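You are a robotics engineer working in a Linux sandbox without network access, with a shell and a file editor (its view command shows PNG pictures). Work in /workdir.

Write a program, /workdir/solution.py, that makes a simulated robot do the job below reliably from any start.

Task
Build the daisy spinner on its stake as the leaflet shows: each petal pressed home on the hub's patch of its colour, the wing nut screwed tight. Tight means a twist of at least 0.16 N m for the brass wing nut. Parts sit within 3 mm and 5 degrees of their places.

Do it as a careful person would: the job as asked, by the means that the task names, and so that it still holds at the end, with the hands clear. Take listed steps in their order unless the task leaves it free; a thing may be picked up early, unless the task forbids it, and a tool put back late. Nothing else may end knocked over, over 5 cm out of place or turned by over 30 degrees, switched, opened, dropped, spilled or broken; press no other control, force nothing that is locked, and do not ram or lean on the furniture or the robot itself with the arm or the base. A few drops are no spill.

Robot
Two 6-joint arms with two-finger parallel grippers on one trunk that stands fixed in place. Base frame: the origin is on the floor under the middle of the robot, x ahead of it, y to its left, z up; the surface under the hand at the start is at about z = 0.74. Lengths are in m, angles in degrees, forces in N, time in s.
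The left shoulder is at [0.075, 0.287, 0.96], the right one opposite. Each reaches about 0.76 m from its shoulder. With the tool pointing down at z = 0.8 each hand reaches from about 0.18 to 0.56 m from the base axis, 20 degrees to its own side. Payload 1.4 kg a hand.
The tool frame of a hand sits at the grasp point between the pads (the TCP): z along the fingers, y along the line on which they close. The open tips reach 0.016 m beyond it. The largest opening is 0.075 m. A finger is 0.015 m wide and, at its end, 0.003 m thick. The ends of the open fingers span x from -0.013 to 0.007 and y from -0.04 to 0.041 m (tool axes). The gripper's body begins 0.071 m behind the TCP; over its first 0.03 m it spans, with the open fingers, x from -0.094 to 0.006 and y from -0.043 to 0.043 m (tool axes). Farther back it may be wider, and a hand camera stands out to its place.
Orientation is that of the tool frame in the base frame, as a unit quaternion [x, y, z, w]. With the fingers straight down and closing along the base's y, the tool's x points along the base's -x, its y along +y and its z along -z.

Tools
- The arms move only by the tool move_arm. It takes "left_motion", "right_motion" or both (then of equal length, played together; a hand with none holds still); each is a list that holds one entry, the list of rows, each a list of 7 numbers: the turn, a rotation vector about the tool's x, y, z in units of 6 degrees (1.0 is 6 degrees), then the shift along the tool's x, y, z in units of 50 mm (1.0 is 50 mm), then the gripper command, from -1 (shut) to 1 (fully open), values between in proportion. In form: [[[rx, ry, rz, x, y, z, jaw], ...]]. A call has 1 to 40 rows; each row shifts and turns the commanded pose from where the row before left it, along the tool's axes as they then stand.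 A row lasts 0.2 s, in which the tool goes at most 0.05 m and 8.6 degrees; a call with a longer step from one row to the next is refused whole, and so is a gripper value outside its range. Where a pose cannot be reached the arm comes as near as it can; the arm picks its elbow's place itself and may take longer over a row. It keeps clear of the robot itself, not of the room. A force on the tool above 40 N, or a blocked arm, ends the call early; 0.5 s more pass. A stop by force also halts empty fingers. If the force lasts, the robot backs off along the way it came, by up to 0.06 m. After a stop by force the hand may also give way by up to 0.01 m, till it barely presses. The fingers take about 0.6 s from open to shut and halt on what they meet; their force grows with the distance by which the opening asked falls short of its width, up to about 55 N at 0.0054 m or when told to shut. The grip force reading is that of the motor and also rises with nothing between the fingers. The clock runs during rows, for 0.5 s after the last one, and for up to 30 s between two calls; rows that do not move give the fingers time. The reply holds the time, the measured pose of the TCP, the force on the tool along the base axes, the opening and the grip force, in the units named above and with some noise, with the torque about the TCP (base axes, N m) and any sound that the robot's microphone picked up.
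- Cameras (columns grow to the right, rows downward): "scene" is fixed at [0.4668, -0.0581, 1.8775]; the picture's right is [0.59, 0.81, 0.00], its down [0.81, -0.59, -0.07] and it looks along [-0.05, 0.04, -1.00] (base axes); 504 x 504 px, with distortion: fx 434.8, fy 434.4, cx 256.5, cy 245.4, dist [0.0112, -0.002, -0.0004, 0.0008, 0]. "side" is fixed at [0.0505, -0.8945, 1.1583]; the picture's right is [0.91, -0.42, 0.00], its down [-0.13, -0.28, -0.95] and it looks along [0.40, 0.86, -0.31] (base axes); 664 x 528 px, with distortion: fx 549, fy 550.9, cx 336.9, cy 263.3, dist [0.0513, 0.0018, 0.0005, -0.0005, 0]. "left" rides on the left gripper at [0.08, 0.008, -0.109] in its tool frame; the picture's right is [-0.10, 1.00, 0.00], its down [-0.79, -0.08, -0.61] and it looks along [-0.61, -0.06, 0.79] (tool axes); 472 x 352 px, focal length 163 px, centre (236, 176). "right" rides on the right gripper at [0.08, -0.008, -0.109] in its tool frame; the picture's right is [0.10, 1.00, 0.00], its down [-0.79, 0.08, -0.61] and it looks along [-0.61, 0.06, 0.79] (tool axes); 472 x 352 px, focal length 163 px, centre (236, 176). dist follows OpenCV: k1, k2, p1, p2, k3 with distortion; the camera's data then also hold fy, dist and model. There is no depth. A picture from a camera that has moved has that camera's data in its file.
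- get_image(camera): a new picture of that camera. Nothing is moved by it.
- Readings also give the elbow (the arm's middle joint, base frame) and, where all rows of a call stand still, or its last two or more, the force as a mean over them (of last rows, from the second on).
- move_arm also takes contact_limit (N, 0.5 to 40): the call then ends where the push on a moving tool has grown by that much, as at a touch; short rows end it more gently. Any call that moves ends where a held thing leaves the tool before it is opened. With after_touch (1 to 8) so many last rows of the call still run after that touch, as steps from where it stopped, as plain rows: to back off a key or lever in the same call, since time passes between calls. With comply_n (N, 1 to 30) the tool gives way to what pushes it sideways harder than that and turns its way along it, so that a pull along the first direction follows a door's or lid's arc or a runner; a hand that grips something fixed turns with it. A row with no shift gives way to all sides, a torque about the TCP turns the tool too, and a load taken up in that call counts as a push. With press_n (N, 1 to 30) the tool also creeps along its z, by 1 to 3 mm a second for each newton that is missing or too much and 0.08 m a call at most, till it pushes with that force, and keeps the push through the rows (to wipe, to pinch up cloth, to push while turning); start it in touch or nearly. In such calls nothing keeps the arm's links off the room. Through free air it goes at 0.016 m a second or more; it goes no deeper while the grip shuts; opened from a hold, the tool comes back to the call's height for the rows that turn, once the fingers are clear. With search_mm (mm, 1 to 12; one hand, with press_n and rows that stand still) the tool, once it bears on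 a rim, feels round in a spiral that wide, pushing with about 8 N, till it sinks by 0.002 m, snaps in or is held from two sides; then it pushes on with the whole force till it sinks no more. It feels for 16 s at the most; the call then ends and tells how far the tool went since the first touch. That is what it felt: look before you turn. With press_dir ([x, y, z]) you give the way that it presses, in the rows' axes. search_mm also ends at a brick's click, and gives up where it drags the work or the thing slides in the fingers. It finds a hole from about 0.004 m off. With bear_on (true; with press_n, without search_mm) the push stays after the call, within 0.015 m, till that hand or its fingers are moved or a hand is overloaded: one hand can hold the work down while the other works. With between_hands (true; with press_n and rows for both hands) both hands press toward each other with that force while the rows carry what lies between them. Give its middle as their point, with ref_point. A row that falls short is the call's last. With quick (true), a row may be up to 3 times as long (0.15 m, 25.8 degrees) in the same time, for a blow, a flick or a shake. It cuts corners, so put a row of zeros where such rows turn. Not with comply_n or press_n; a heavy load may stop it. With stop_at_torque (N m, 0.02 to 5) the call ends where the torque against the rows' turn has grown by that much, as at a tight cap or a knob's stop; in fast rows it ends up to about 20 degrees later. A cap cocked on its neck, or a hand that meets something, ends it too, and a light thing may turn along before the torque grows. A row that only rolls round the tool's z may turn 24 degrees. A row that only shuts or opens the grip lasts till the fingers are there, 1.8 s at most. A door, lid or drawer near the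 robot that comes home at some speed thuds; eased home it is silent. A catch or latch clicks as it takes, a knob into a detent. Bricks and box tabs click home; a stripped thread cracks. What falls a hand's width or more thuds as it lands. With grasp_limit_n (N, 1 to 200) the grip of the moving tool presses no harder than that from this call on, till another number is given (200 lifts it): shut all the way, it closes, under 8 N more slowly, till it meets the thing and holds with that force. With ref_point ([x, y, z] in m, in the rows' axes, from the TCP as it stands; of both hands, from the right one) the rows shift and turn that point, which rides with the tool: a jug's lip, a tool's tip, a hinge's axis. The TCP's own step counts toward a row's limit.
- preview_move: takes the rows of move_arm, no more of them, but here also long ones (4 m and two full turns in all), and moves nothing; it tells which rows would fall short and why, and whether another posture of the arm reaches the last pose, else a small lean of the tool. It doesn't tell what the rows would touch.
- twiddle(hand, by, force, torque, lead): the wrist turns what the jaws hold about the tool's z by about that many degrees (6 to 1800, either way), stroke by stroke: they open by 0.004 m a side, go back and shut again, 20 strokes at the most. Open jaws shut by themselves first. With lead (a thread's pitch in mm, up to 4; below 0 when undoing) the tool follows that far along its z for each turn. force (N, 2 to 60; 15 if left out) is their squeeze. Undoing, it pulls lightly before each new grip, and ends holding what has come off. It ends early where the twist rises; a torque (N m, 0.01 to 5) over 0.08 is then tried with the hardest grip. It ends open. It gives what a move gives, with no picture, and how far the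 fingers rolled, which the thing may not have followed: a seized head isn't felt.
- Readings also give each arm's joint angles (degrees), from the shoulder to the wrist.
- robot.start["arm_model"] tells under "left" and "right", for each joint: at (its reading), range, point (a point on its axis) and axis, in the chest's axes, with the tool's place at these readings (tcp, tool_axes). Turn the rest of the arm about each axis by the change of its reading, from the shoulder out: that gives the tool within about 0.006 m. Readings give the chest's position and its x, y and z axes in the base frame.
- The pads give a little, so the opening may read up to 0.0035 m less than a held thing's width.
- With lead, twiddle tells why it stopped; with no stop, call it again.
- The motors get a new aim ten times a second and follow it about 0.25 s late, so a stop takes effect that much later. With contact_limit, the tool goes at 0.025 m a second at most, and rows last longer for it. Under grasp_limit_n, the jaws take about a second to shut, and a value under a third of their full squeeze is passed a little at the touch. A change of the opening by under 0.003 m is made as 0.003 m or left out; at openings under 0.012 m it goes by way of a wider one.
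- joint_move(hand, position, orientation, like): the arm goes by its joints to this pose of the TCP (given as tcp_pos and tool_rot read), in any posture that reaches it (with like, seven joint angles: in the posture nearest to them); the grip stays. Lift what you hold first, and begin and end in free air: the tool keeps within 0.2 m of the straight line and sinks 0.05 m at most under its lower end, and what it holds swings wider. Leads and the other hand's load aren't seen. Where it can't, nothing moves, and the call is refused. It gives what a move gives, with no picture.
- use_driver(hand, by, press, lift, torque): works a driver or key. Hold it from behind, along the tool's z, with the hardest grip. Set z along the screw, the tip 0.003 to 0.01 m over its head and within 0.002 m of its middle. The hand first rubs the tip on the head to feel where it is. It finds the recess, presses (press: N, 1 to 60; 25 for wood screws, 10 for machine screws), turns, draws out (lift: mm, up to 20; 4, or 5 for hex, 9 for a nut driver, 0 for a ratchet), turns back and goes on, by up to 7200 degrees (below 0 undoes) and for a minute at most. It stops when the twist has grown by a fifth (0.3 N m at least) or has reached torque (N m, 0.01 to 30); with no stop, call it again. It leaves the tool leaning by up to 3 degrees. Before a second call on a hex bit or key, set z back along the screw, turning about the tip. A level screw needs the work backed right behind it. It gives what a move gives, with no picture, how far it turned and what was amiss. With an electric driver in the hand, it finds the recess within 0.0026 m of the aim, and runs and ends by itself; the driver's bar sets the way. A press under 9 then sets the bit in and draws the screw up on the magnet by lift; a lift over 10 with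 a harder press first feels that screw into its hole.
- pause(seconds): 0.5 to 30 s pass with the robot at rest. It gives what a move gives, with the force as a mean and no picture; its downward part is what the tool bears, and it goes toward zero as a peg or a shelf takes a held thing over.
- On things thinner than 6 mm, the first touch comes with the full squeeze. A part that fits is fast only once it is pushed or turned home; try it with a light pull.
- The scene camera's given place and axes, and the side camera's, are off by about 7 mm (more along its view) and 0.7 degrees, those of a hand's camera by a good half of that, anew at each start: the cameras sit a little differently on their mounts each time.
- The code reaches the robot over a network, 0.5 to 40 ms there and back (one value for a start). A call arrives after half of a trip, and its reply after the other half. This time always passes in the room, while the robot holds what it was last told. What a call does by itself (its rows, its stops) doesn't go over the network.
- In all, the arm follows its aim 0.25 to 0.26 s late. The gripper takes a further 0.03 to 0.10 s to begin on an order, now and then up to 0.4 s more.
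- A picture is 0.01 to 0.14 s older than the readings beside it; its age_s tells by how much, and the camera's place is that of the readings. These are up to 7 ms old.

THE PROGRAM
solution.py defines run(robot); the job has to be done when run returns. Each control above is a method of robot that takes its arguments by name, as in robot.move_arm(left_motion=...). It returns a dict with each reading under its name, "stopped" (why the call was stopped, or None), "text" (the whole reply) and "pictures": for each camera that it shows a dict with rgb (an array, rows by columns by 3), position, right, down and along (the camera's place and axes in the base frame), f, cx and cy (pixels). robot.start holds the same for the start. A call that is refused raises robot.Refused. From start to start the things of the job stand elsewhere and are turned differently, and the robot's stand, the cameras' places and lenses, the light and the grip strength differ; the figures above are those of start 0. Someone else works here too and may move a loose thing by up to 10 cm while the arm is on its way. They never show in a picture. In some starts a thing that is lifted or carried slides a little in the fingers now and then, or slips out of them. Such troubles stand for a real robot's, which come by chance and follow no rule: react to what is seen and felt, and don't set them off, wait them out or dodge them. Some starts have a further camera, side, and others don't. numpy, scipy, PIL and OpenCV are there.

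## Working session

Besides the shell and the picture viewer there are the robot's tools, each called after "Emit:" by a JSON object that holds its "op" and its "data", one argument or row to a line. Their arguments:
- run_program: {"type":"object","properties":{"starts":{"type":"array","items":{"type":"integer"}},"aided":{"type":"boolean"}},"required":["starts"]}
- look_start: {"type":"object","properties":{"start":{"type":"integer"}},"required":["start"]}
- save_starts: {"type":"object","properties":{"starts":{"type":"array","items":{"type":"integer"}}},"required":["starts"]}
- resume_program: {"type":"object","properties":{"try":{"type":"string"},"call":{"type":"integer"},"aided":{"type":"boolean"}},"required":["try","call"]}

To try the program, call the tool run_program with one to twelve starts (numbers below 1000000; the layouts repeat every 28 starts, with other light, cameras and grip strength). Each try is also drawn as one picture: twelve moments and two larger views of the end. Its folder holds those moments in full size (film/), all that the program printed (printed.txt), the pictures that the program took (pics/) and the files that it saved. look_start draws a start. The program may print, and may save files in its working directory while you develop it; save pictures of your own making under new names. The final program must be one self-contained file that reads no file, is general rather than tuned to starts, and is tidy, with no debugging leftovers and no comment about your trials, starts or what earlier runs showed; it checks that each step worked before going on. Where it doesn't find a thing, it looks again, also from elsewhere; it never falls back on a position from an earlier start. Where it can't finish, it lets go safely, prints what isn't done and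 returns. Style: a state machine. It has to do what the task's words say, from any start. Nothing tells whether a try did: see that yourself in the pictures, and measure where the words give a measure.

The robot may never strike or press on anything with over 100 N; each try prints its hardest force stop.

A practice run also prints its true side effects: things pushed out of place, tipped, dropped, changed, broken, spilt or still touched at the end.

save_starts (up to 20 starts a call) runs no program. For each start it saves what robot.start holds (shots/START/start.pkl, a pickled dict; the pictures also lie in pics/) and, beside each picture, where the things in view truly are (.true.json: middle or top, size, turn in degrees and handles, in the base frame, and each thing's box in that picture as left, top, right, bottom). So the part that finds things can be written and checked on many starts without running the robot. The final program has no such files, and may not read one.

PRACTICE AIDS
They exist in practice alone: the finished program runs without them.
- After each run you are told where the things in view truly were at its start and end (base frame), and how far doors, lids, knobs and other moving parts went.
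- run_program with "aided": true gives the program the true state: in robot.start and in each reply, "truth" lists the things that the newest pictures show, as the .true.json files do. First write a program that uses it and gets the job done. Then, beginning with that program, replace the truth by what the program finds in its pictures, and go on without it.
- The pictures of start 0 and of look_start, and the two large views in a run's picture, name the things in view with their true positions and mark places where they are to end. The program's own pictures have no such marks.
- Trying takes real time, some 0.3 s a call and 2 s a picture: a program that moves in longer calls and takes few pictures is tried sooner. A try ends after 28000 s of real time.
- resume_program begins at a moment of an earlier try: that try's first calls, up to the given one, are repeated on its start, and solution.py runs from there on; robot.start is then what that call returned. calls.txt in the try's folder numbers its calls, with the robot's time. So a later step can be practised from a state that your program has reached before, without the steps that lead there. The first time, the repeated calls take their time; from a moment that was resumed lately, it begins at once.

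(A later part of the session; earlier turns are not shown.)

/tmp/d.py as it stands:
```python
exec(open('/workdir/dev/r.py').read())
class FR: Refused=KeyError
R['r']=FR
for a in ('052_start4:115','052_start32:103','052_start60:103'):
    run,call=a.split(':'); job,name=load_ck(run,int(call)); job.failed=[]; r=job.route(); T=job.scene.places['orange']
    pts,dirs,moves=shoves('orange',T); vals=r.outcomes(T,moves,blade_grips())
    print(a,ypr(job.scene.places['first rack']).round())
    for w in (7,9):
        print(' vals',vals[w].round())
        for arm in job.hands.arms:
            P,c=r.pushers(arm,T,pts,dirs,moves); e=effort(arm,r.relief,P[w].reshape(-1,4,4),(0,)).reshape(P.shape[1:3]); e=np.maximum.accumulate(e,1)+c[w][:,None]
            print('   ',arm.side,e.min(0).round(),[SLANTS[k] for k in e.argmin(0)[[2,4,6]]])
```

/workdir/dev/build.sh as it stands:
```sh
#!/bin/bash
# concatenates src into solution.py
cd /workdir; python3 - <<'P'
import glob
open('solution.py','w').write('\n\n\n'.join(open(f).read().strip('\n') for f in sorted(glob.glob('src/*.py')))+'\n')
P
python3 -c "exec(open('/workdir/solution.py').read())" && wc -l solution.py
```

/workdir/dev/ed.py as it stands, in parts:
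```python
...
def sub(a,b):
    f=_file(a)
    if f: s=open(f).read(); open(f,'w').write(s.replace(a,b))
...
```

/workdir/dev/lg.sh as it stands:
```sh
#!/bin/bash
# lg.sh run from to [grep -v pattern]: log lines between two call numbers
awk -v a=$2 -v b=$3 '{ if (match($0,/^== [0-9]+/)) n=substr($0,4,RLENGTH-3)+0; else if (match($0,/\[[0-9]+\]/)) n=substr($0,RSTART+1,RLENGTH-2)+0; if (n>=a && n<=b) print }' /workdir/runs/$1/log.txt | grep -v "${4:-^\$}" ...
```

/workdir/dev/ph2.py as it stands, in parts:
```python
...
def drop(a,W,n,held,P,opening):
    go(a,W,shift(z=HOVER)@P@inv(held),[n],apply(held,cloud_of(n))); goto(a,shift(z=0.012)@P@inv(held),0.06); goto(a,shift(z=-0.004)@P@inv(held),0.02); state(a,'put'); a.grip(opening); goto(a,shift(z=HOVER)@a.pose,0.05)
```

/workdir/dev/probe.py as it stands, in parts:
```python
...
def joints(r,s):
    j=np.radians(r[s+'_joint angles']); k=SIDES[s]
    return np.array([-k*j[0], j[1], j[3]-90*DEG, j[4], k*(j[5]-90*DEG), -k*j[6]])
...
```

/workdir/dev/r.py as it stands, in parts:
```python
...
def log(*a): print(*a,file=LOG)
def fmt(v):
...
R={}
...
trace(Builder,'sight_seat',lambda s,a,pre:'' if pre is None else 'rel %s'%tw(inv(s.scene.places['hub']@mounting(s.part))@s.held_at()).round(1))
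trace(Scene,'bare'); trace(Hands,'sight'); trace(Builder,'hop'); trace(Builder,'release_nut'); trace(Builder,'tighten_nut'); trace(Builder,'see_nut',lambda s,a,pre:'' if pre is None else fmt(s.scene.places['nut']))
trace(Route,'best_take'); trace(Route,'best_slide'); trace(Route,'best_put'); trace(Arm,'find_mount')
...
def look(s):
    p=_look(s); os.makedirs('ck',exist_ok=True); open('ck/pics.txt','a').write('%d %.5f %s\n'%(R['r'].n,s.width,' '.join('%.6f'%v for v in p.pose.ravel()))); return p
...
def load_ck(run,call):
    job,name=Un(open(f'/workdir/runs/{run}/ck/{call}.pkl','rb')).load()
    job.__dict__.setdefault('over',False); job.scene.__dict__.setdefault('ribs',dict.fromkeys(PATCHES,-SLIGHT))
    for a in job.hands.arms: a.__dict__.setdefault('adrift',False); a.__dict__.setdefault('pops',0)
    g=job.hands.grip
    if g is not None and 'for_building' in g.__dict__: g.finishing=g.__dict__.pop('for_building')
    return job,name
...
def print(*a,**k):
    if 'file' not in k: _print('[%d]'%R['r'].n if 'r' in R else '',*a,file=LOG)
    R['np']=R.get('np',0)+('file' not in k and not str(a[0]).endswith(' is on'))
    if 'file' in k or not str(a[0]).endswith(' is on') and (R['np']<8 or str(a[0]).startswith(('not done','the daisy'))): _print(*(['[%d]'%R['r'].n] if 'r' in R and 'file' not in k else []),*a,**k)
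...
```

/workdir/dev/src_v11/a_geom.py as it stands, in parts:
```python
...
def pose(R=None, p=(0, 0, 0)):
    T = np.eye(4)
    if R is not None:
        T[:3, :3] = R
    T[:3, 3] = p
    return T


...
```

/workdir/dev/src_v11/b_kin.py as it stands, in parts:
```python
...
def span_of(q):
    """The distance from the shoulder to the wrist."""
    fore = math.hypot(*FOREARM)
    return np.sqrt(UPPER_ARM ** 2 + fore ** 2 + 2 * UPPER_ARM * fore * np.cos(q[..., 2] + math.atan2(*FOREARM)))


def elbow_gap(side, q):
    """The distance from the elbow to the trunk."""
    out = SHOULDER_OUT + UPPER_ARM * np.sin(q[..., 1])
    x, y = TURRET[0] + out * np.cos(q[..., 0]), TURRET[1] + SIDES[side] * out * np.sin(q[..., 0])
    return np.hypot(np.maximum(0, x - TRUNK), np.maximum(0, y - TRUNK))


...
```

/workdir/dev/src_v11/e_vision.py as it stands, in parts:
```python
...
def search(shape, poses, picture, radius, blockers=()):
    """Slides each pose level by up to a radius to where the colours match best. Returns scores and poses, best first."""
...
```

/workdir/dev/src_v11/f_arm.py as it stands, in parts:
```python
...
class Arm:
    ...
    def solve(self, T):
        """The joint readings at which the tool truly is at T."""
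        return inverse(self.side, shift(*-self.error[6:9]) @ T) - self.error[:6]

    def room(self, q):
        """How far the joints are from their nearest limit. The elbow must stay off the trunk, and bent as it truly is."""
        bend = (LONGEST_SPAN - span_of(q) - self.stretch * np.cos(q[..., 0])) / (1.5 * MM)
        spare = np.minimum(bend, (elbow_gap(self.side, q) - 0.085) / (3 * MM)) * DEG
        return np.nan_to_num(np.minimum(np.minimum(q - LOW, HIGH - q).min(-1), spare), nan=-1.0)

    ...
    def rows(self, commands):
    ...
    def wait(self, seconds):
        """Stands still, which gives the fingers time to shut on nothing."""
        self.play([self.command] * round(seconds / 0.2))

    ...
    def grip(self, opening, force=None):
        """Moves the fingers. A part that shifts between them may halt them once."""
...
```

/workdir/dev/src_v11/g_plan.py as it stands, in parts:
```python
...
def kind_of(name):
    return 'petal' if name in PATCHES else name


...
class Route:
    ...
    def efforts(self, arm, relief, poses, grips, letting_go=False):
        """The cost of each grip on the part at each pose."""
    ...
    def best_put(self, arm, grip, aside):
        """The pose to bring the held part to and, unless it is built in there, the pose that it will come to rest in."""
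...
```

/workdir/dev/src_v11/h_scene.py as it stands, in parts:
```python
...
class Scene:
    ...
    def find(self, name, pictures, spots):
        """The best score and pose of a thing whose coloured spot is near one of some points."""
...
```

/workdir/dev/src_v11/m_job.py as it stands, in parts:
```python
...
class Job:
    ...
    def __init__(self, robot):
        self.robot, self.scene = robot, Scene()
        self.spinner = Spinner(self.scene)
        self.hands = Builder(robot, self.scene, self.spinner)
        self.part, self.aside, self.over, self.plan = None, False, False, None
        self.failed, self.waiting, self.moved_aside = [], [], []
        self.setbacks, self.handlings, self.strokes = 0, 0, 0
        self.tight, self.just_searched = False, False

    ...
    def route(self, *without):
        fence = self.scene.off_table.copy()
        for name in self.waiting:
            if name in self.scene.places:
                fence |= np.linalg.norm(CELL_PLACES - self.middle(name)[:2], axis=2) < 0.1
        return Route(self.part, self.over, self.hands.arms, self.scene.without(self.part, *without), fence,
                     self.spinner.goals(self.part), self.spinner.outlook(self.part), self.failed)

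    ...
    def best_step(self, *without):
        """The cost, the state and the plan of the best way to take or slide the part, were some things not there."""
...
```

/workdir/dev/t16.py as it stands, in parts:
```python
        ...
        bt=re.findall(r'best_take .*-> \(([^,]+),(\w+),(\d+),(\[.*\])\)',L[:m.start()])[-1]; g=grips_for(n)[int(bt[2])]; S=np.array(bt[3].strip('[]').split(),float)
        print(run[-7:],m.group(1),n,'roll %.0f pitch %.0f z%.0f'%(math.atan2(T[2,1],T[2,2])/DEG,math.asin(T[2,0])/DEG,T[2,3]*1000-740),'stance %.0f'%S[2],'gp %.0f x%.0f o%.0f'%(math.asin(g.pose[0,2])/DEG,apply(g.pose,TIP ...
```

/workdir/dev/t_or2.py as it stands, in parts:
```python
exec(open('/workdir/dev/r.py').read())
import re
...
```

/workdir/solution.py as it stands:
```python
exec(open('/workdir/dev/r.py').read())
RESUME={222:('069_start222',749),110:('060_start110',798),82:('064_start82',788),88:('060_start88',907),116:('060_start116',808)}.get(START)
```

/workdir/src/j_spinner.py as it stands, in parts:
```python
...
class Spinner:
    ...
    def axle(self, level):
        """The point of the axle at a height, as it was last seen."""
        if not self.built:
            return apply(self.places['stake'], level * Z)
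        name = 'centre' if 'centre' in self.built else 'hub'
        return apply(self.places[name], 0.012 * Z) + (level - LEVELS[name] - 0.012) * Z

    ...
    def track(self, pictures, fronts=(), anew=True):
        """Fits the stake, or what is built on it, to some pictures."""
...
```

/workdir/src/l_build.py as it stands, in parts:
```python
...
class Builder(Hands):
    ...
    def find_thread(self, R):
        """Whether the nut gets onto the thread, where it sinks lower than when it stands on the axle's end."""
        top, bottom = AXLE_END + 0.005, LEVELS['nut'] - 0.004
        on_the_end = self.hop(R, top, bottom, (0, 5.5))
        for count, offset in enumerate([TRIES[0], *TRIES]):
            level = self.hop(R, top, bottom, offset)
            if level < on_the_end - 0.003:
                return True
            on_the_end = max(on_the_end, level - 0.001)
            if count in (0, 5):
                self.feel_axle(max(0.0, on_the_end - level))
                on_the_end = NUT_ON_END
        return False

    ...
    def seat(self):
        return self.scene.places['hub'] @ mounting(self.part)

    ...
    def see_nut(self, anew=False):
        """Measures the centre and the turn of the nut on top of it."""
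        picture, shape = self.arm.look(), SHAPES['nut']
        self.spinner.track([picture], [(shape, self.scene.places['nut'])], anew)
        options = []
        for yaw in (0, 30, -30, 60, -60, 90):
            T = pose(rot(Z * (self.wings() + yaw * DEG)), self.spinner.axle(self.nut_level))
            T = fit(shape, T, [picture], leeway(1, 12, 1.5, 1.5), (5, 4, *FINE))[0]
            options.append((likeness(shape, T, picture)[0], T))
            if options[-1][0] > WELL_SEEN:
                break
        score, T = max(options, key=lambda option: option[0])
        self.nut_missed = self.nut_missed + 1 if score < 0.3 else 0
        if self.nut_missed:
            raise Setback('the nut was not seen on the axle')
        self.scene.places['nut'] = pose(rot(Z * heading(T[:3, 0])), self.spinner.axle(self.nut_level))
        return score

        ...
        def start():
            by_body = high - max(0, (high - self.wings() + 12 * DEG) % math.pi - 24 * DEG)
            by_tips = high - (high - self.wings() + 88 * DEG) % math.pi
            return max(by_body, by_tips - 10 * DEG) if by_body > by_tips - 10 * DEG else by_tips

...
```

```bash
cd /workdir && sed -n '113,122p;394,484p' src/g_plan.py; cat > dev/t_room.py <<'EOF'
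exec(open('/workdir/dev/r.py').read())
import re
class FR: Refused=KeyError
R['r']=FR
for f in sorted(glob.glob('/workdir/runs/06[0489]*/log.txt')):
    run=f.split('/')[-2]; L=open(f).read()
    out=[]
    for m in re.finditer(r'== (\d+) \S+ \S+ build_on_axle nut (\w+)',L):
        try: job,n=load_ck(run,int(m.group(1)))
        except Exception as e: continue
        h=job.hands; r=job.route(); g=replace(h.grip,pose=inv(h.held)); 
        try: drop,_=r.best_put(h.arm,g,False)
        except Exception: continue
        q=h.arm.solve(drop@inv(h.held)); seg=L[m.end():]; seg=seg[:seg.find('\n==')]
        out.append('%s elbow %.0f room %.0f p%.0f hops %d'%(m.group(2)[0],q[2]/DEG,h.arm.room(q)/DEG,math.acos(-(drop@inv(h.held))[2,2])/DEG,seg.count(' hop ')))
    i=L.find('run_nut'); tail=L[i:]
    print(run.replace('_start','_'),'; '.join(out),'| strokes',tail.count('release_nut'),'setbacks',tail.count(' recover '))
EOF
python3 dev/t_room.py 2>&1 | awk '{print}' | sort -k4,4n | head -24
```

```text
def strain(arm, poses):
    """What it costs to reach poses and to hover over them: nothing with room in all joints, endless out of reach."""
    q = arm.solve(poses)
    least = np.minimum(arm.room(q), arm.room(arm.solve(shift(z=HOVER) @ poses)) + 2 * DEG) / DEG
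    motor_height = poses[:, 2, 3] - poses[:, 2, :3] @ WRIST_TO_TCP + WRIST_MOTOR * np.cos(q[:, 1:4].sum(1)) - TABLE
    return np.where((least > 0.5) & (motor_height > 0.04), 4 * np.exp((3 - least) / 3.5) + LAST_RESORT * (least < 3), np.inf)


class Route:
    """The cheapest way to bring a part to one of its goals, if need be by setting it down to take it anew.

    The goals are the poses in which it is built in or, for an overturned petal, those from which it is tipped over.
    """

    def __init__(self, name, over, arms, places, off_table=None, goals=(), goal_places=None, failed=()):
        self.name, self.over, self.arms, self.grips, self.failed = name, over, arms, grips_for(name, over), failed
        self.places, self.off_table, self.rests = places, off_table, None
        self.relief, self.spot_relief = Relief(places), Relief({**places, 'rotor': places['stake']}, off_table)
        self.goals = topplings(name, self.spot_relief) if over else goals
        self.goal_relief = self.spot_relief if over or not goals else Relief(goal_places)

    def efforts(self, arm, relief, poses, grips, letting_go=False):
        """The cost of each grip on the part at each pose."""
        costs = np.empty((len(poses), len(grips)))
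        for opening, width in {(grip.opening, grip.width) for grip in grips}:
            k = [i for i, grip in enumerate(grips) if (grip.opening, grip.width) == (opening, width)]
            tools = np.asarray(poses)[:, None] @ np.array([grips[i].pose for i in k])
            openings = (grips[k[0]].release, width) if letting_go else (opening, width + 0.004)
            costs[:, k] = effort(arm, relief, tools.reshape(-1, 4, 4), openings).reshape(len(poses), -1)
            costs[:, k] += repeats(arm, tools, self.failed)
        return costs

    def finishing(self, arm, grips):
        """The cost of ending the route with each grip, at each goal."""
        costs, able = np.full((len(self.goals), len(grips)), np.inf), [k for k, grip in enumerate(grips) if grip.finishing]
        costs[:, able] = self.efforts(arm, self.goal_relief, [T for T, _ in self.goals], [grips[k] for k in able], letting_go=True)
        return costs + np.array([[cost] for _, cost in self.goals])

    def find_rests(self):
        """Finds the free places to set the part down, and the cost of going on from each."""
        if self.rests is not None:
            return
        rests, drops = [], []
        for rest, options in rests_for(self.name, self.over):
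            for place, scant in free_frames(self.name, rest, self.spot_relief):
                drops += [(place @ T, cost + scant, len(rests)) for T, cost in options]
                rests.append(place @ rest)
        if not rests:
            raise Setback(f'there is no free place to set down the {self.name}')
        self.rests = np.array(rests)
        self.drops, self.drop_costs, self.drop_rests = (np.array(column) for column in zip(*drops))
        self.puts = {arm: self.efforts(arm, self.spot_relief, self.drops, self.grips) + self.drop_costs[:, None] for arm in self.arms}
        first = np.unique(self.drop_rests, return_index=True)[1]
        takes = {arm: self.puts[arm][first] + [grip.cost for grip in self.grips] for arm in self.arms}
        ends = {arm: self.finishing(arm, self.grips).min(0) for arm in self.arms}
        self.values = np.full(len(rests), np.inf)
        for _ in range(3):
            onward = {arm: np.minimum(ends[arm], self.relaying(arm)) for arm in self.arms}
            self.values = np.min([(takes[arm] + onward[arm]).min(1) for arm in self.arms], axis=0)
        self.values = np.minimum(self.values, 10 * REGRIP)

    def relaying(self, arm):
        """The cost of going on with each grip by way of setting the part down."""
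        return REGRIP + (self.puts[arm] + self.values[self.drop_rests, None]).min(0)

    def takes(self, T, options):
        """The cost of taking a part that lies at T, for each arm, each of its stances and each grip."""
        poses = np.array([stance for stance, _, _ in options])
        costs = np.array([self.efforts(arm, self.relief, poses, self.grips) for arm in self.arms])
        costs += np.array([[cost] for _, cost, _ in options]) + [grip.cost for grip in self.grips]
        if self.name in PATCHES:
            own = Relief({self.name: T})
            for k, grip in enumerate(self.grips):
                fingers = hand_clouds(round(grip.opening / MM))[0]
                costs[:, own.depths(poses @ grip.pose, fingers, ((0, 0),))[:, 0] > 0, k] = np.inf
        return costs

    def can_take(self, T):
        return bool(self.takes(T, stances(self.name, T, self.relief)).min(initial=np.inf) < LAST_RESORT)

    def best_take(self, T, aside):
        """The cost of the whole route, and the arm, grip and stance with which to take the part."""
        best = (np.inf, None, None, None)
        for skews in SKEWS[:1 + 2 * (self.name in PATCHES)]:
            options = stances(self.name, T, self.relief, skews)
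            if best[0] < 2.5 * REGRIP or not options:
                continue
            takes = self.takes(T, options)
            onward = np.array([self.finishing(arm, self.grips).min(0) for arm in self.arms])[:, None]
            onward = onward + [[0 if sure and not aside else np.inf] for _, _, sure in options]
            if np.isfinite(takes).any() and (takes + onward).min() > takes.min() + REGRIP:
                self.find_rests()
                onward = np.minimum(onward, [[self.relaying(arm)] for arm in self.arms])
            costs = takes + onward
            arm, stance, grip = np.unravel_index(costs.argmin(), costs.shape)
            if costs.min() < best[0]:
                best = (float(costs.min()), self.arms[arm], self.grips[grip], options[stance][0])
        return best

069_222 l elbow -41 room 13 p23 hops 14 | strokes 0 setbacks 0
068_211 l elbow -34 room 20 p35 hops 2 | strokes 25 setbacks 0
060_110 l elbow -33 room 21 p24 hops 14; r elbow -24 room 33 p35 hops 2 | strokes 0 setbacks 15
064_68 r elbow -32 room 20 p24 hops 2 | strokes 25 setbacks 0
064_71 r elbow -31 room 24 p36 hops 4 | strokes 25 setbacks 0
064_82 l elbow -29 room 25 p27 hops 14; r elbow -27 room 28 p35 hops 2 | strokes 25 setbacks 1
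068_214 r elbow -29 room 18 p25 hops 2 | strokes 14 setbacks 0
069_226 r elbow -29 room 13 p14 hops 4 | strokes 14 setbacks 0
060_92 l elbow -28 room 27 p26 hops 2 | strokes 25 setbacks 0
068_212 r elbow -26 room 22 p1 hops 4 | strokes 13 setbacks 0
060_86 l elbow -25 room 13 p15 hops 2 | strokes 0 setbacks 15
064_62 r elbow -25 room 30 p15 hops 3 | strokes 13 setbacks 0
068_210 l elbow -25 room 31 p34 hops 2 | strokes 26 setbacks 0
064_74 r elbow -23 room 25 p24 hops 2 | strokes 14 setbacks 1
060_95 l elbow -22 room 12 p15 hops 2 | strokes 13 setbacks 0
064_59 l elbow -22 room 30 p14 hops 2 | strokes 13 setbacks 0
060_88 r elbow -21 room 36 p34 hops 5 | strokes 26 setbacks 1
060_93 l elbow -21 room 30 p24 hops 10 | strokes 25 setbacks 0
068_217 l elbow -21 room 14 p15 hops 2 | strokes 13 setbacks 0
069_225 l elbow -21 room 29 p12 hops 2 | strokes 13 setbacks 0
069_228 r elbow -21 room 36 p35 hops 3 | strokes 27 setbacks 0
060_102 l elbow -20 room 19 p15 hops 2 | strokes 14 setbacks 0
064_66 l elbow -20 room 21 p15 hops 2 | strokes 13 setbacks 0
064_69 l elbow -20 room 30 p14 hops 3 | strokes 13 setbacks 0
```

```bash
cd /workdir && cat > dev/t_jump.py <<'EOF'
exec(open('/workdir/dev/r.py').read())
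import re
class FR: Refused=KeyError
R['r']=FR
for f in sorted(glob.glob('/workdir/runs/06[0489]*/log.txt')+glob.glob('/workdir/runs/07*/log.txt')):
    run=f.split('/')[-2]; L=open(f).read(); rows=[]
    for m in re.finditer(r'== (\d+) \S+ \S+ run_nut nut (\w+)',L):
        try: job,n=load_ck(run,int(m.group(1)))
        except Exception as e: continue
        h=job.hands
        if h.nut_pitch is None or n!='run_nut': continue
        seg=L[m.end():]; seg=seg[:seg.find('\n==')]
        t=re.search(r'track \w* ?-> ([\d.]+) \[([^\]]*)\]',seg)
        if not t: rows.append((h.arm.joints[2]/DEG,99,0,0)); continue
        v=np.array(t.group(2).split(),float); rows.append((h.arm.joints[2]/DEG,np.linalg.norm(v[3:]-job.scene.places['hub'][:3,3]*1000),float(t.group(1)),h.nut_pitch/DEG))
    if rows:
        r=np.array(rows); print(run.replace('_start','_'),h.arm.side[0],'p%.0f n%d elbow med %.0f min %.0f jump med %.1f max %.1f score min %.2f'%(r[:,3].max(),len(r),np.median(r[:,0]),r[:,0].min(),np.median(r[:,1]),r[:,1].max(),r[:,2].min()),'err %.1f stretch %.0f'%(h.arm.error[3]/DEG,h.arm.stretch*1000))
EOF
python3 dev/t_jump.py 2>&1 | sort -k9,9n | head -40
```

```text
060_92 l p38 n23 elbow med -61 min -65 jump med 1.2 max 2.0 score min 0.67 err -0.7 stretch 0
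060_116 r p44 n24 elbow med -52 min -53 jump med 1.3 max 2.0 score min 0.62 err -3.1 stretch 0
060_98 l p44 n23 elbow med -51 min -53 jump med 0.8 max 2.0 score min 0.63 err -2.7 stretch 0
064_71 l p44 n23 elbow med -52 min -53 jump med 1.0 max 2.1 score min 0.57 err -1.1 stretch 0
064_68 r p44 n23 elbow med -50 min -52 jump med 0.6 max 1.5 score min 0.67 err 1.5 stretch 5
060_95 l p14 n11 elbow med -49 min -51 jump med 0.7 max 1.6 score min 0.81 err 2.7 stretch 14
060_88 r p44 n24 elbow med -47 min -48 jump med 1.4 max 2.3 score min 0.62 err -4.6 stretch 0
060_93 l p38 n23 elbow med -41 min -43 jump med 0.5 max 1.2 score min 0.69 err 2.3 stretch 10
064_62 r p14 n11 elbow med -38 min -41 jump med 0.9 max 5.4 score min 0.52 err -1.6 stretch 0
064_59 l p14 n11 elbow med -37 min -38 jump med 0.7 max 1.8 score min 0.68 err -4.5 stretch 0
060_102 l p14 n10 elbow med -35 min -36 jump med 0.6 max 2.1 score min 0.80 err 0.4 stretch 5
064_66 l p14 n11 elbow med -35 min -36 jump med 0.9 max 1.3 score min 0.82 err 0.4 stretch 6
064_69 l p14 n11 elbow med -35 min -35 jump med 0.5 max 1.0 score min 0.82 err 2.6 stretch 13
064_57 l p14 n12 elbow med -31 min -32 jump med 0.5 max 1.1 score min 0.80 err 2.4 stretch 11
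060_91 l p14 n11 elbow med -9 min -10 jump med 0.3 max 1.1 score min 0.77 err 8.2 stretch 35
                                                      ^^^^^^^^^^
    r=np.array(rows); print(run.replace('_start','_'),h.arm.side[0],'p%.0f n%d elbow med %.0f min %.0f jump med %.1f max %.1f score min %.2f'%(r[:,3].max(),len(r),np.median(r[:,0]),r[:,0].min(),np.median(r[:,1]),r[:,1].max(),r[:,2].min()),'err %.1f stretch %.0f'%(h.arm.error[3]/DEG,h.arm.stretch*1000))
  File "/workdir/dev/t_jump.py", line 17, in <module>
AttributeError: 'NoneType' object has no attribute 'side'
Traceback (most recent call last):
```

```bash
cd /workdir && sed -i "s/        if h.nut_pitch is None or n!='run_nut': continue/        if h.nut_pitch is None or n!='run_nut': continue\n        A=h.arm/; s/h.arm.side\[0\]/A.side[0]/; s/h.arm.error\[3\]/A.error[3]/; s/h.arm.stretch/A.stretch/" dev/t_jump.py; python3 dev/t_jump.py 2>&1 | awk '$7<-45 || $14>4' | grep -v "^060"
```

```text
064_62 r p14 n11 elbow med -38 min -41 jump med 0.9 max 5.4 score min 0.52 err -1.6 stretch 0
064_68 r p44 n23 elbow med -50 min -52 jump med 0.6 max 1.5 score min 0.67 err 1.5 stretch 5
064_71 l p44 n23 elbow med -52 min -53 jump med 1.0 max 2.1 score min 0.57 err -1.1 stretch 0
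064_82 l p38 n23 elbow med -52 min -58 jump med 1.5 max 9.6 score min 0.57 err -5.9 stretch 0
068_200 r p44 n24 elbow med -48 min -49 jump med 0.6 max 1.6 score min 0.70 err -3.7 stretch 0
068_210 l p44 n24 elbow med -61 min -64 jump med 1.1 max 4.8 score min 0.61 err -3.2 stretch 0
068_211 r p44 n23 elbow med -52 min -55 jump med 1.4 max 2.8 score min 0.64 err -0.0 stretch 0
068_218 l p14 n14 elbow med -57 min -60 jump med 0.7 max 13.8 score min 0.69 err -1.1 stretch 0
069_224 l p44 n23 elbow med -47 min -50 jump med 0.6 max 1.6 score min 0.62 err 0.8 stretch 5
069_226 l p14 n12 elbow med -48 min -49 jump med 0.6 max 0.9 score min 0.71 err 1.5 stretch 9
069_228 r p44 n23 elbow med -53 min -58 jump med 0.7 max 2.1 score min 0.68 err -3.7 stretch 0
070_222 r p44 n23 elbow med -54 min -58 jump med 1.2 max 99.0 score min 0.00 err -1.5 stretch 0
071_82 r p44 n22 elbow med -37 min -65 jump med 1.1 max 22.6 score min 0.43 err -2.0 stretch 0
```

```bash
cd /workdir && grep -n "^REGRIP\|^LAST_RESORT\|REGRIP,.*=" src/*.py; cat > dev/t_blk.py <<'EOF'
exec(open('/workdir/dev/r.py').read())
import re
class FR: Refused=KeyError
R['r']=FR
rows=[]
for f in sorted(glob.glob('/workdir/runs/06[0489]*/log.txt')):
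    run=f.split('/')[-2]; L=open(f).read()
    for m in re.finditer(r'== (\d+) \S+ \S+ build_(petal|on_axle) (\w+) (\w+)',L):
        try: job,n=load_ck(run,int(m.group(1)))
        except Exception as e: continue
        h=job.hands; seg=L[m.end():]; seg=seg[:seg.find('\n==')]
        if h.part is None: continue
        if h.part in PATCHES: T=h.seat()@inv(h.held)
        else:
            mm=re.findall(r'best_put .*-> \(\[([^\]]*)\]',L[:m.start()][-600:])
            if not mm: continue
            v=np.array(mm[-1].split(),float); T=pose(rot(Z*v[0]*DEG),v[3:]/1000)@inv(h.held)
        q=h.arm.solve(T); res=(LONGEST_SPAN-span_of(q)-h.arm.stretch*np.cos(q[0]))*1000
        rows.append((res,kind_of(h.part),math.acos(-T[2,2])/DEG,'blocked' in seg,' is on' not in seg,seg.count('] down '),run))
for kind in ('petal','hub','centre','nut'):
  for lo,hi in ((-9,15),(15,25),(25,35),(35,50),(50,300)):
    r=[x for x in rows if lo<=x[0]<hi and x[1]==kind]
    if r: print(kind,lo,hi,'n',len(r),'blocked',sum(x[3] for x in r),'failed',sum(x[4] for x in r),'downs %.1f'%np.mean([x[5] for x in r]),'pitch %.0f'%np.mean([x[2] for x in r]))
for lo,hi in ((0,8),(8,18),(18,30),(30,50)):
    r=[x for x in rows if lo<=x[2]<hi and x[1]=='petal' and x[0]>30]; print('petal pitch',lo,hi,len(r),'failed',sum(x[4] for x in r),'downs %.1f'%np.mean([x[5] for x in r]))
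print([(x[6][4:],x[1],round(x[0]),round(x[2])) for x in rows if x[3] or x[4]])
EOF
python3 dev/t_blk.py
```

```text
src/g_plan.py:9:REGRIP, LAST_RESORT = 6.0, 30.0
petal 15 25 n 5 blocked 0 failed 1 downs 2.6 pitch 22
petal 25 35 n 10 blocked 0 failed 0 downs 1.1 pitch 23
petal 35 50 n 58 blocked 0 failed 2 downs 1.5 pitch 22
petal 50 300 n 176 blocked 7 failed 6 downs 1.9 pitch 24
hub 15 25 n 1 blocked 0 failed 0 downs 6.0 pitch 13
hub 25 35 n 7 blocked 0 failed 0 downs 4.0 pitch 20
hub 35 50 n 15 blocked 0 failed 0 downs 4.8 pitch 25
hub 50 300 n 17 blocked 0 failed 0 downs 4.2 pitch 26
centre 15 25 n 5 blocked 0 failed 0 downs 3.6 pitch 19
centre 25 35 n 1 blocked 0 failed 0 downs 4.0 pitch 14
centre 35 50 n 18 blocked 0 failed 0 downs 4.9 pitch 22
centre 50 300 n 16 blocked 0 failed 0 downs 3.8 pitch 23
nut 15 25 n 1 blocked 0 failed 1 downs 21.0 pitch 23
nut 25 35 n 6 blocked 0 failed 1 downs 8.3 pitch 22
nut 35 50 n 16 blocked 0 failed 1 downs 6.1 pitch 23
nut 50 300 n 20 blocked 0 failed 1 downs 4.0 pitch 22
petal pitch 0 8 7 failed 1 downs 2.1
petal pitch 8 18 77 failed 0 downs 1.8
petal pitch 18 30 92 failed 3 downs 1.9
petal pitch 30 50 62 failed 4 downs 1.6
[('start102', 'petal', 17, 13), ('start110', 'nut', 32, 24), ('start116', 'petal', 59, 35), ('start88', 'petal', 63, 36), ('start71', 'petal', 61, 38), ('start76', 'petal', 98, 26), ('start82', 'petal', 46, 25), ('start82', 'nut', 38, 27), ('start200', 'petal', 76, 40), ('start200', 'petal', 71, 39), ('start200', 'petal', 69, 37), ('start200', 'petal', 59, 35), ('start213', 'nut', 73, 36), ('start216', 'petal', 82, 2), ('start222', 'nut', 20, 23), ('start224', 'petal', 47, 23), ('start228', 'petal', 75, 40), ('start228', 'petal', 72, 37)]
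```

```bash
cd /workdir && cat > /tmp/e.py <<'EOF'
exec(open('/workdir/dev/ed.py').read())
sub('''    def room(self, q):
        """How far the joints are from their nearest limit. The elbow must stay off the trunk, and bent as it truly is."""
        bend = (LONGEST_SPAN - span_of(q) - self.stretch * np.cos(q[..., 0])) / (1.5 * MM)
        spare = np.minimum(bend, (elbow_gap(self.side, q) - 0.085) / (3 * MM)) * DEG
''','''    def reserve(self, q):
        """How much farther the arm could stretch, as it truly is."""
        return LONGEST_SPAN - span_of(q) - self.stretch * np.cos(q[..., 0])

    def room(self, q):
        """How far the joints are from their nearest limit. The elbow must stay bent, and off the trunk."""
        spare = np.minimum(self.reserve(q) / (1.5 * MM), (elbow_gap(self.side, q) - 0.085) / (3 * MM)) * DEG
''')
sub('''        """The cost of ending the route with each grip, at each goal."""
        costs, able = np.full((len(self.goals), len(grips)), np.inf), [k for k, grip in enumerate(grips) if grip.finishing]
        costs[:, able] = self.efforts(arm, self.goal_relief, [T for T, _ in self.goals], [grips[k] for k in able], letting_go=True)
''','''        """The cost of ending the route with each grip, at each goal. A stretched arm is too clumsy to find the thread."""
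        costs, able = np.full((len(self.goals), len(grips)), np.inf), [k for k, grip in enumerate(grips) if grip.finishing]
        costs[:, able] = self.efforts(arm, self.goal_relief, [T for T, _ in self.goals], [grips[k] for k in able], letting_go=True)
        if self.name == 'nut':
            tools = np.array([[T @ grip.pose for grip in grips] for T, _ in self.goals])
            costs += 85 * np.fmax(0, 0.055 - arm.reserve(arm.solve(tools)))
''')
sub('''        on_the_end = self.hop(R, top, bottom, (0, 5.5))
''','''        on_the_end = self.hop(R, top, bottom, (0, 5.5))
        if on_the_end > top + 0.002:
            return False
''')
sub('''        picture, shape = self.arm.look(), SHAPES['nut']
        self.spinner.track([picture], [(shape, self.scene.places['nut'])], anew)
''','''        shape, expected = SHAPES['nut'], self.spinner.axle(0)
        for _ in range(2):
            picture = self.arm.look()
            self.spinner.track([picture], [(shape, self.scene.places['nut'])], anew)
            if np.linalg.norm(self.spinner.axle(0) - expected) < 0.005:
                break
            self.arm.wait(2.0)
''')
EOF
python3 /tmp/e.py; sed -n '/    def best_put/,/^def free_spots/p' src/g_plan.py; python3 - <<'EOF'
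exec(open('/workdir/dev/r.py').read())
import re
class FR: Refused=KeyError
R['r']=FR
for run in ('069_start222','064_start82','069_start224','068_start211','069_start226','068_start214'):
    L=open(f'/workdir/runs/{run}/log.txt').read()
    cs=[int(c) for c in re.findall(r'== (\d+) \S+ \S+ take nut',L)]
    for c in cs[:3]:
        job,n=load_ck(run,c)
        if job.aside: continue
        t=time.time(); cost,state,plan=job.best_step(); print(run,c,'was',fmt(job.plan),'now %.1f'%cost,fmt(plan),'%.1fs'%(time.time()-t))
EOF
```

```text
    def best_put(self, arm, grip, aside):
        """The pose to bring the held part to and, unless it is built in there, the pose that it will come to rest in."""
        def relay(drops, costs, rests):
            costs = costs + self.efforts(arm, self.spot_relief, drops, [grip])[:, 0]
            k = (costs + self.values[rests]).argmin()
            return REGRIP + costs[k] + self.values[rests[k]], drops[k], self.rests[rests[k]]

        ends = self.finishing(arm, [grip])[:, 0] + (np.inf if aside else 0)
        goal = self.goals[ends.argmin()][0]
        options = [(ends.min(), goal, at_rest(self.name, goal) if self.over else None)]
        if ends.min() > REGRIP:
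            self.find_rests()
            options.append(relay(self.drops, self.drop_costs, self.drop_rests))
            if min(option[0] for option in options) > self.values.min() + 3 * REGRIP:
                options.append(relay(*self.rough_drops()))
        cost, drop, rest = min(options, key=lambda option: option[0])
        if not np.isfinite(cost):
            raise Setback(f'the {self.name} cannot be put anywhere with this grip')
        return drop, rest


def free_spots(relief, count=48):
069_start222 714 was . now 10.0 (right,G(p-0 [-0. -5. 16.] o58),[  52.4   -0.    90.   323.3 -189.   748.4]) 9.4s
069_start222 737 was (right,G(p-0 [-0. -5. 16.] o58),[  52.4   -0.    90.   323.3 -189.   748.4]) now 2.2 (left,G(p-36 [-1.  0.  6.] o31),[176.2   0.    0.  378.8 -94.4 740. ]) 0.0s
064_start82 751 was . now 10.0 (right,G(p-0 [-0. -5. 16.] o58),[  51.9   -0.    90.   339.2 -193.9  748.4]) 11.1s
064_start82 774 was (right,G(p-0 [-0. -5. 16.] o58),[  51.9   -0.    90.   339.2 -193.9  748.4]) now 2.2 (left,G(p-36 [-1.  0.  6.] o31),[157.    0.    0.  366.9 -68.7 740. ]) 0.0s
064_start82 884 was . now 3.0 (right,G(p36 [1. 0. 6.] o31),[ 61.5   0.    0.  337.1 -83.  740. ]) 0.1s
069_start224 737 was . now 9.0 (right,G(p-0 [-0. -5. 15.] o58),[ 33.   -0.   90.  284.8 -53.6 748.4]) 9.7s
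069_start224 760 was (right,G(p-0 [-0. -5. 15.] o58),[ 33.   -0.   90.  284.8 -53.6 748.4]) now 2.1 (right,G(p-36 [-1.  0.  6.] o31),[ 163.9    0.     0.   400.3 -198.7  740. ]) 0.0s
068_start211 821 was . now 4.7 (left,G(p36 [1. 0. 6.] o31),[ -6.4   0.    0.  461.6 265.  740. ]) 0.1s
069_start226 637 was . now 16.3 (right,G(p-0 [-0. -6. 17.] o58),[ -81.1    0.    90.   274.6 -192.3  748.4]) 9.4s
069_start226 656 was (right,G(p-0 [-0. -6. 17.] o58),[ -81.1    0.    90.   274.6 -192.3  748.4]) now 9.7 (right,G(p-0 [-0. -5. 15.] o58),[  85.7   -0.    90.   286.6 -199.   748.4]) 10.3s
069_start226 679 was (right,G(p-0 [-0. -5. 15.] o58),[  85.7   -0.    90.   286.6 -199.   748.4]) now 0.9 (right,G(p24 [1. 0. 5.] o31),[  -8.7    0.     0.   360.4 -307.2  740. ]) 0.0s
068_start214 620 was . now 2.1 (right,G(p36 [1. 0. 6.] o31),[  64.2    0.     0.   314.  -223.3  740. ]) 0.1s
```

Emit:
{"op": "resume_program", "data": {
  "try": "064_start82",
  "call": 788,
  "aided": true
}}

```text
start 82: the program ran to its end; ended at 1400 s after 230 calls; force stops 0; side effects: none; picture: runs/072_start82/film.png
truly, at the start (base frame, m): spinner hub middle [0.334, 0.346, 0.752], turned -122.0 degrees; daisy centre middle [0.637, -0.005, 0.748], turned -140.0 degrees; red petal middle [0.443, -0.117, 0.751], turned 131.0 degrees; orange petal middle [0.608, -0.076, 0.748], turned -100.0 degrees; yellow petal middle [0.309, -0.053, 0.748], turned -38.0 degrees; green petal middle [0.461, 0.271, 0.756], turned -80.0 degrees; blue petal middle [0.612, -0.252, 0.752], turned 153.0 degrees; purple petal middle [0.62, 0.347, 0.748], turned 74.0 degrees; brass wing nut middle [0.352, -0.204, 0.748], turned 52.0 degrees; spinner stake middle [0.408, 0.05, 0.787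], turned -90.0 degrees; right petal rack middle [0.487, -0.216, 0.754], turned -92.0 degrees; left petal rack middle [0.546, 0.235, 0.754], turned 109.0 degrees
truly, at the end (base frame, m): spinner hub middle [0.525, 0.05, 0.788], turned -32.0 degrees; daisy centre middle [0.525, 0.05, 0.808], turned -9.0 degrees; red petal middle [0.591, 0.009, 0.795], turned -31.0 degrees; orange petal middle [0.594, 0.085, 0.795], turned -32.0 degrees; yellow petal middle [0.526, 0.127, 0.795], turned -32.0 degrees; green petal middle [0.458, 0.091, 0.795], turned -32.0 degrees; blue petal middle [0.456, 0.015, 0.795], turned -33.0 degrees; purple petal middle [0.523, -0.027, 0.795], turned -33.0 degrees; brass wing nut middle [0.525, 0.05, 0.83], turned 148.0 degrees
[839] run_nut: the centre was not seen where it should be
[1017] the daisy spinner is built
y -1/2/0/0 o -1/-1/0/0 r -0/0/0/1 p -1/1/0/-1 b -1/-1/0/-1 g 1/1/0/0 nutz 0
cpu 10 mem 167
```

```bash
cd /workdir; W=120 dev/lg.sh 072_start82 788 900 "grip \|check_hold\|settle\|== \|update\|see_nut\|down miss" | head -70
```

```text
 [788] best_put left G(p-27 [-3. 0. 3.] o31) False -> ([150. 0. 0. 525.9 55.1 825.2],None) 
 [794] track -> 0.63 [3.7 -0.2 0.2 525.6 53.8 777.5]
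 [801] hop 0.094 0.0797 (0,5.5) -> 0.09005 
 [807] hop 0.094 0.0797 -> 0.08502 
[807] the nut is on
 [812] track True -> 0.7091 [4.1 -0.2 -0.3 525.8 54. 776.9]
 [815] track False -> 0.5628 [4.4 -1.1 -0.5 527.1 54. 777.1]
 [819] release_nut -0.3381 -> 1.258 
 [821] track -> 0.4672 [48.5 -0.8 0.7 575. 50.7 779.1]
 [821] track False -> 0.4672 [48.5 -0.8 0.7 575. 50.7 779.1]
 [823] track -> 0.44 [31.3 -0.6 0.9 537.5 54.1 774.6]
 [823] track False -> 0.44 [31.3 -0.6 0.9 537.5 54.1 774.6]
 [828] release_nut -0.2063 -> 1.319 
 [830] track -> 0.6362 [41.9 -0.3 -0.8 529.1 56.2 776.6]
 [830] track False -> 0.6362 [41.9 -0.3 -0.8 529.1 56.2 776.6]
 [832] track False -> 0.6381 [41.9 -0.3 -0.8 529.2 56.3 776.5]
 [837] release_nut 0.0026 -> 1.56 
[839] run_nut: the centre was not seen where it should be
 [847] track True -> 0.7132 [70. 1. -0.1 528.4 56.2 776.6]
 [850] track False -> 0.675 [70. 1. -0. 528.1 55.8 776.5]
 [855] release_nut -0.2552 -> 1.211 
 [857] track False -> 0.7324 [69.8 0.9 -0.3 528.7 55.5 776.8]
 [862] release_nut 0.1908 -> 1.654 
 [864] track -> 0.6899 [117.7 1.7 -0.4 532.2 53.1 780.5]
 [864] track False -> 0.6899 [117.7 1.7 -0.4 532.2 53.1 780.5]
 [866] track -> 0.6858 [117.6 0.8 -0.3 527.8 55.9 776.8]
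 [866] track False -> 0.6858 [117.6 0.8 -0.3 527.8 55.9 776.8]
 [871] release_nut -0.116 -> 1.359 
 [873] track False -> 0.7408 [117.7 0.8 -0.3 528.5 56. 777.3]
 [878] release_nut 0.2437 -> 1.701 
 [880] track False -> 0.7071 [117.6 0.9 -0.1 530.2 54.1 777.9]
 [884] release_nut -0.08317 -> 1.391 
 [886] track False -> 0.746 [117.7 0.4 -0.2 527.8 56. 776.3]
 [891] release_nut 0.1992 -> 1.673 
 [893] track False -> 0.6654 [117.6 0.3 -0.1 528. 55.7 776.7]
 [898] release_nut -0.1179 -> 1.366 
 [900] track False -> 0.7665 [117.6 0.5 -0.7 527.7 56.2 776.9]
```

```bash
cd /workdir && cp -r src dev/src_v12 && dev/build.sh && cp solution.py dev/solution_v12.py && wc solution.py && head -40 solution.py && python3 - <<'EOF'
import ast,re,collections
s=open('/workdir/solution.py').read(); t=ast.parse(s)
names=collections.Counter(re.findall(r'[A-Za-z_]\w*',s))
for n in ast.walk(t):
    if isinstance(n,(ast.FunctionDef,ast.ClassDef)) and names[n.name]<2 and not n.name.startswith('__'): print('unused def',n.name)
    if isinstance(n,ast.Name) and isinstance(n.ctx,ast.Store) and names[n.id]<2: print('unused name',n.id,n.lineno)
    if isinstance(n,ast.Attribute) and isinstance(n.ctx,ast.Store) and names[n.attr]<2: print('unused attr',n.attr,n.lineno)
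    if isinstance(n,ast.alias) and names[(n.asname or n.name).split('.')[0]]<2: print('unused import',n.name)
    if isinstance(n,ast.FunctionDef):
        loads={m.id for m in ast.walk(n) if isinstance(m,ast.Name) and isinstance(m.ctx,ast.Load)}
        for m in ast.walk(n):
            if isinstance(m,ast.Name) and isinstance(m.ctx,ast.Store) and m.id not in loads and m.id!='_': print('unused local',n.name,m.id)
        for a in n.args.args:
            if a.arg not in loads and a.arg!='self': print('unused arg',n.name,a.arg)
print('longest line',max(map(len,s.split('\n'))))
for i,l in enumerate(s.split('\n'),1):
    if re.search(r'open\(|truth|pickle|\btrial|start \d|run \d|TODO|debug',l): print(i,l)
EOF
grep -n "^\s*#" solution.py | grep -v -- "-----" | cut -c1-170
```

```text
2962 solution.py
  2962  18307 149174 solution.py
"""Builds the daisy spinner on its stake: hub, six petals, centre and wing nut, in the leaflet's order.

Things are found by fitting their known shapes to the pictures. A state machine (Job, at the end) brings each part into
a grip that suits the spinner, builds it in, and checks by sight, sound or twist that it is home before going on.
"""
import functools
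import math
from dataclasses import dataclass, replace

import cv2
import numpy as np
from scipy import ndimage
from scipy.spatial.transform import Rotation

# ---------------------------------------------------------------- geometry

MM = 0.001
DEG = math.pi / 180
X, Y, Z = np.eye(3)


def unit(v):
    v = np.asarray(v, float)
    return v / (np.linalg.norm(v, axis=-1, keepdims=True) + 1e-12)


def rot(vector):
    return cv2.Rodrigues(np.asarray(vector, float))[0]


def rotvec(R):
    return Rotation.from_matrix(R).as_rotvec()


def wrap(angle):
    return (angle + math.pi) % (2 * math.pi) - math.pi


def pose(R=None, p=(0, 0, 0)):
    T = np.eye(4)
longest line 148
103:# Joints here: turret, shoulder, elbow, wrist pitch, wrist swing, roll; all
104:# zero with the upper arm upright and the forearm and tool pointing ahead.
311:# In a petal's frame: the plane of its blade, its tip, the middle of its bar, and the half turn about that bar.
438:# hue, its tolerance, least saturation, least and most strength (saturation plus half the brightness)
712:# joint offsets, shift of the arm's foot, play in the turret
783:    # seeing
820:    # moving
844:                # The robot's own aim has fallen short as well, and is only roughly known till the next jump.
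939:# For each grade of room, the clearance (mm) of fingers and load to the side and below, and that of the palm.
943:# Costs, by which plans are compared: of setting a part down to take it anew, and of working at the very end of the reach.
945:# The hand camera's place in the tool's frame, and the way in which it has a clear view.
1064:    # The robot keeps the hand off its own body by the readings, not by where the hand truly is.
1134:# How a petal rests on the table, the right way up and overturned.
1161:                # A fingertip that leans ahead gets down to a lying nut's wing with its corner only.
1300:# How the shut fingers may stand as they push: their lean ahead and aside, and their spin (degrees).
1302:# The fingertips' heights as they push: down on the table, or clear of a rack's board.
1435:        # Fingers that slant over the part tend to ride up on it.
1563:# The point of each thing around which its colours are densest, the width of that spot (mm), and those colours.
1626:        # For each petal, how much speaks for its lying upside down since it was last put down.
1810:# The hand's yaw, pitch and roll (degrees), and the camera's distance, for the views from which an arm learns its errors.
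1949:# Heights over the table: the parts' undersides as they are put on; the axle's shoulder and end; the nut's foot on that
1950:# end, and when it is tight.
2074:# How far a held part may be from where it is expected: turns about the tool's axes (degrees), then shifts (mm).
2077:# Places around an aim that are tried in turn, in mm along and across the hand.
2274:# A leaning hand drifts ahead as it sinks, so the aims over the pegs lie a little behind (mm along and across the hand).
2276:# The twist read at the wrist, friction included, at which the nut is surely tight.
2303:    # hub, centre and nut
2378:    # petals
2477:    # the nut on its thread
2645:    # getting ready
2698:    # deciding
2798:    # moving parts
2838:    # building
2918:    # troubles, and the end
```

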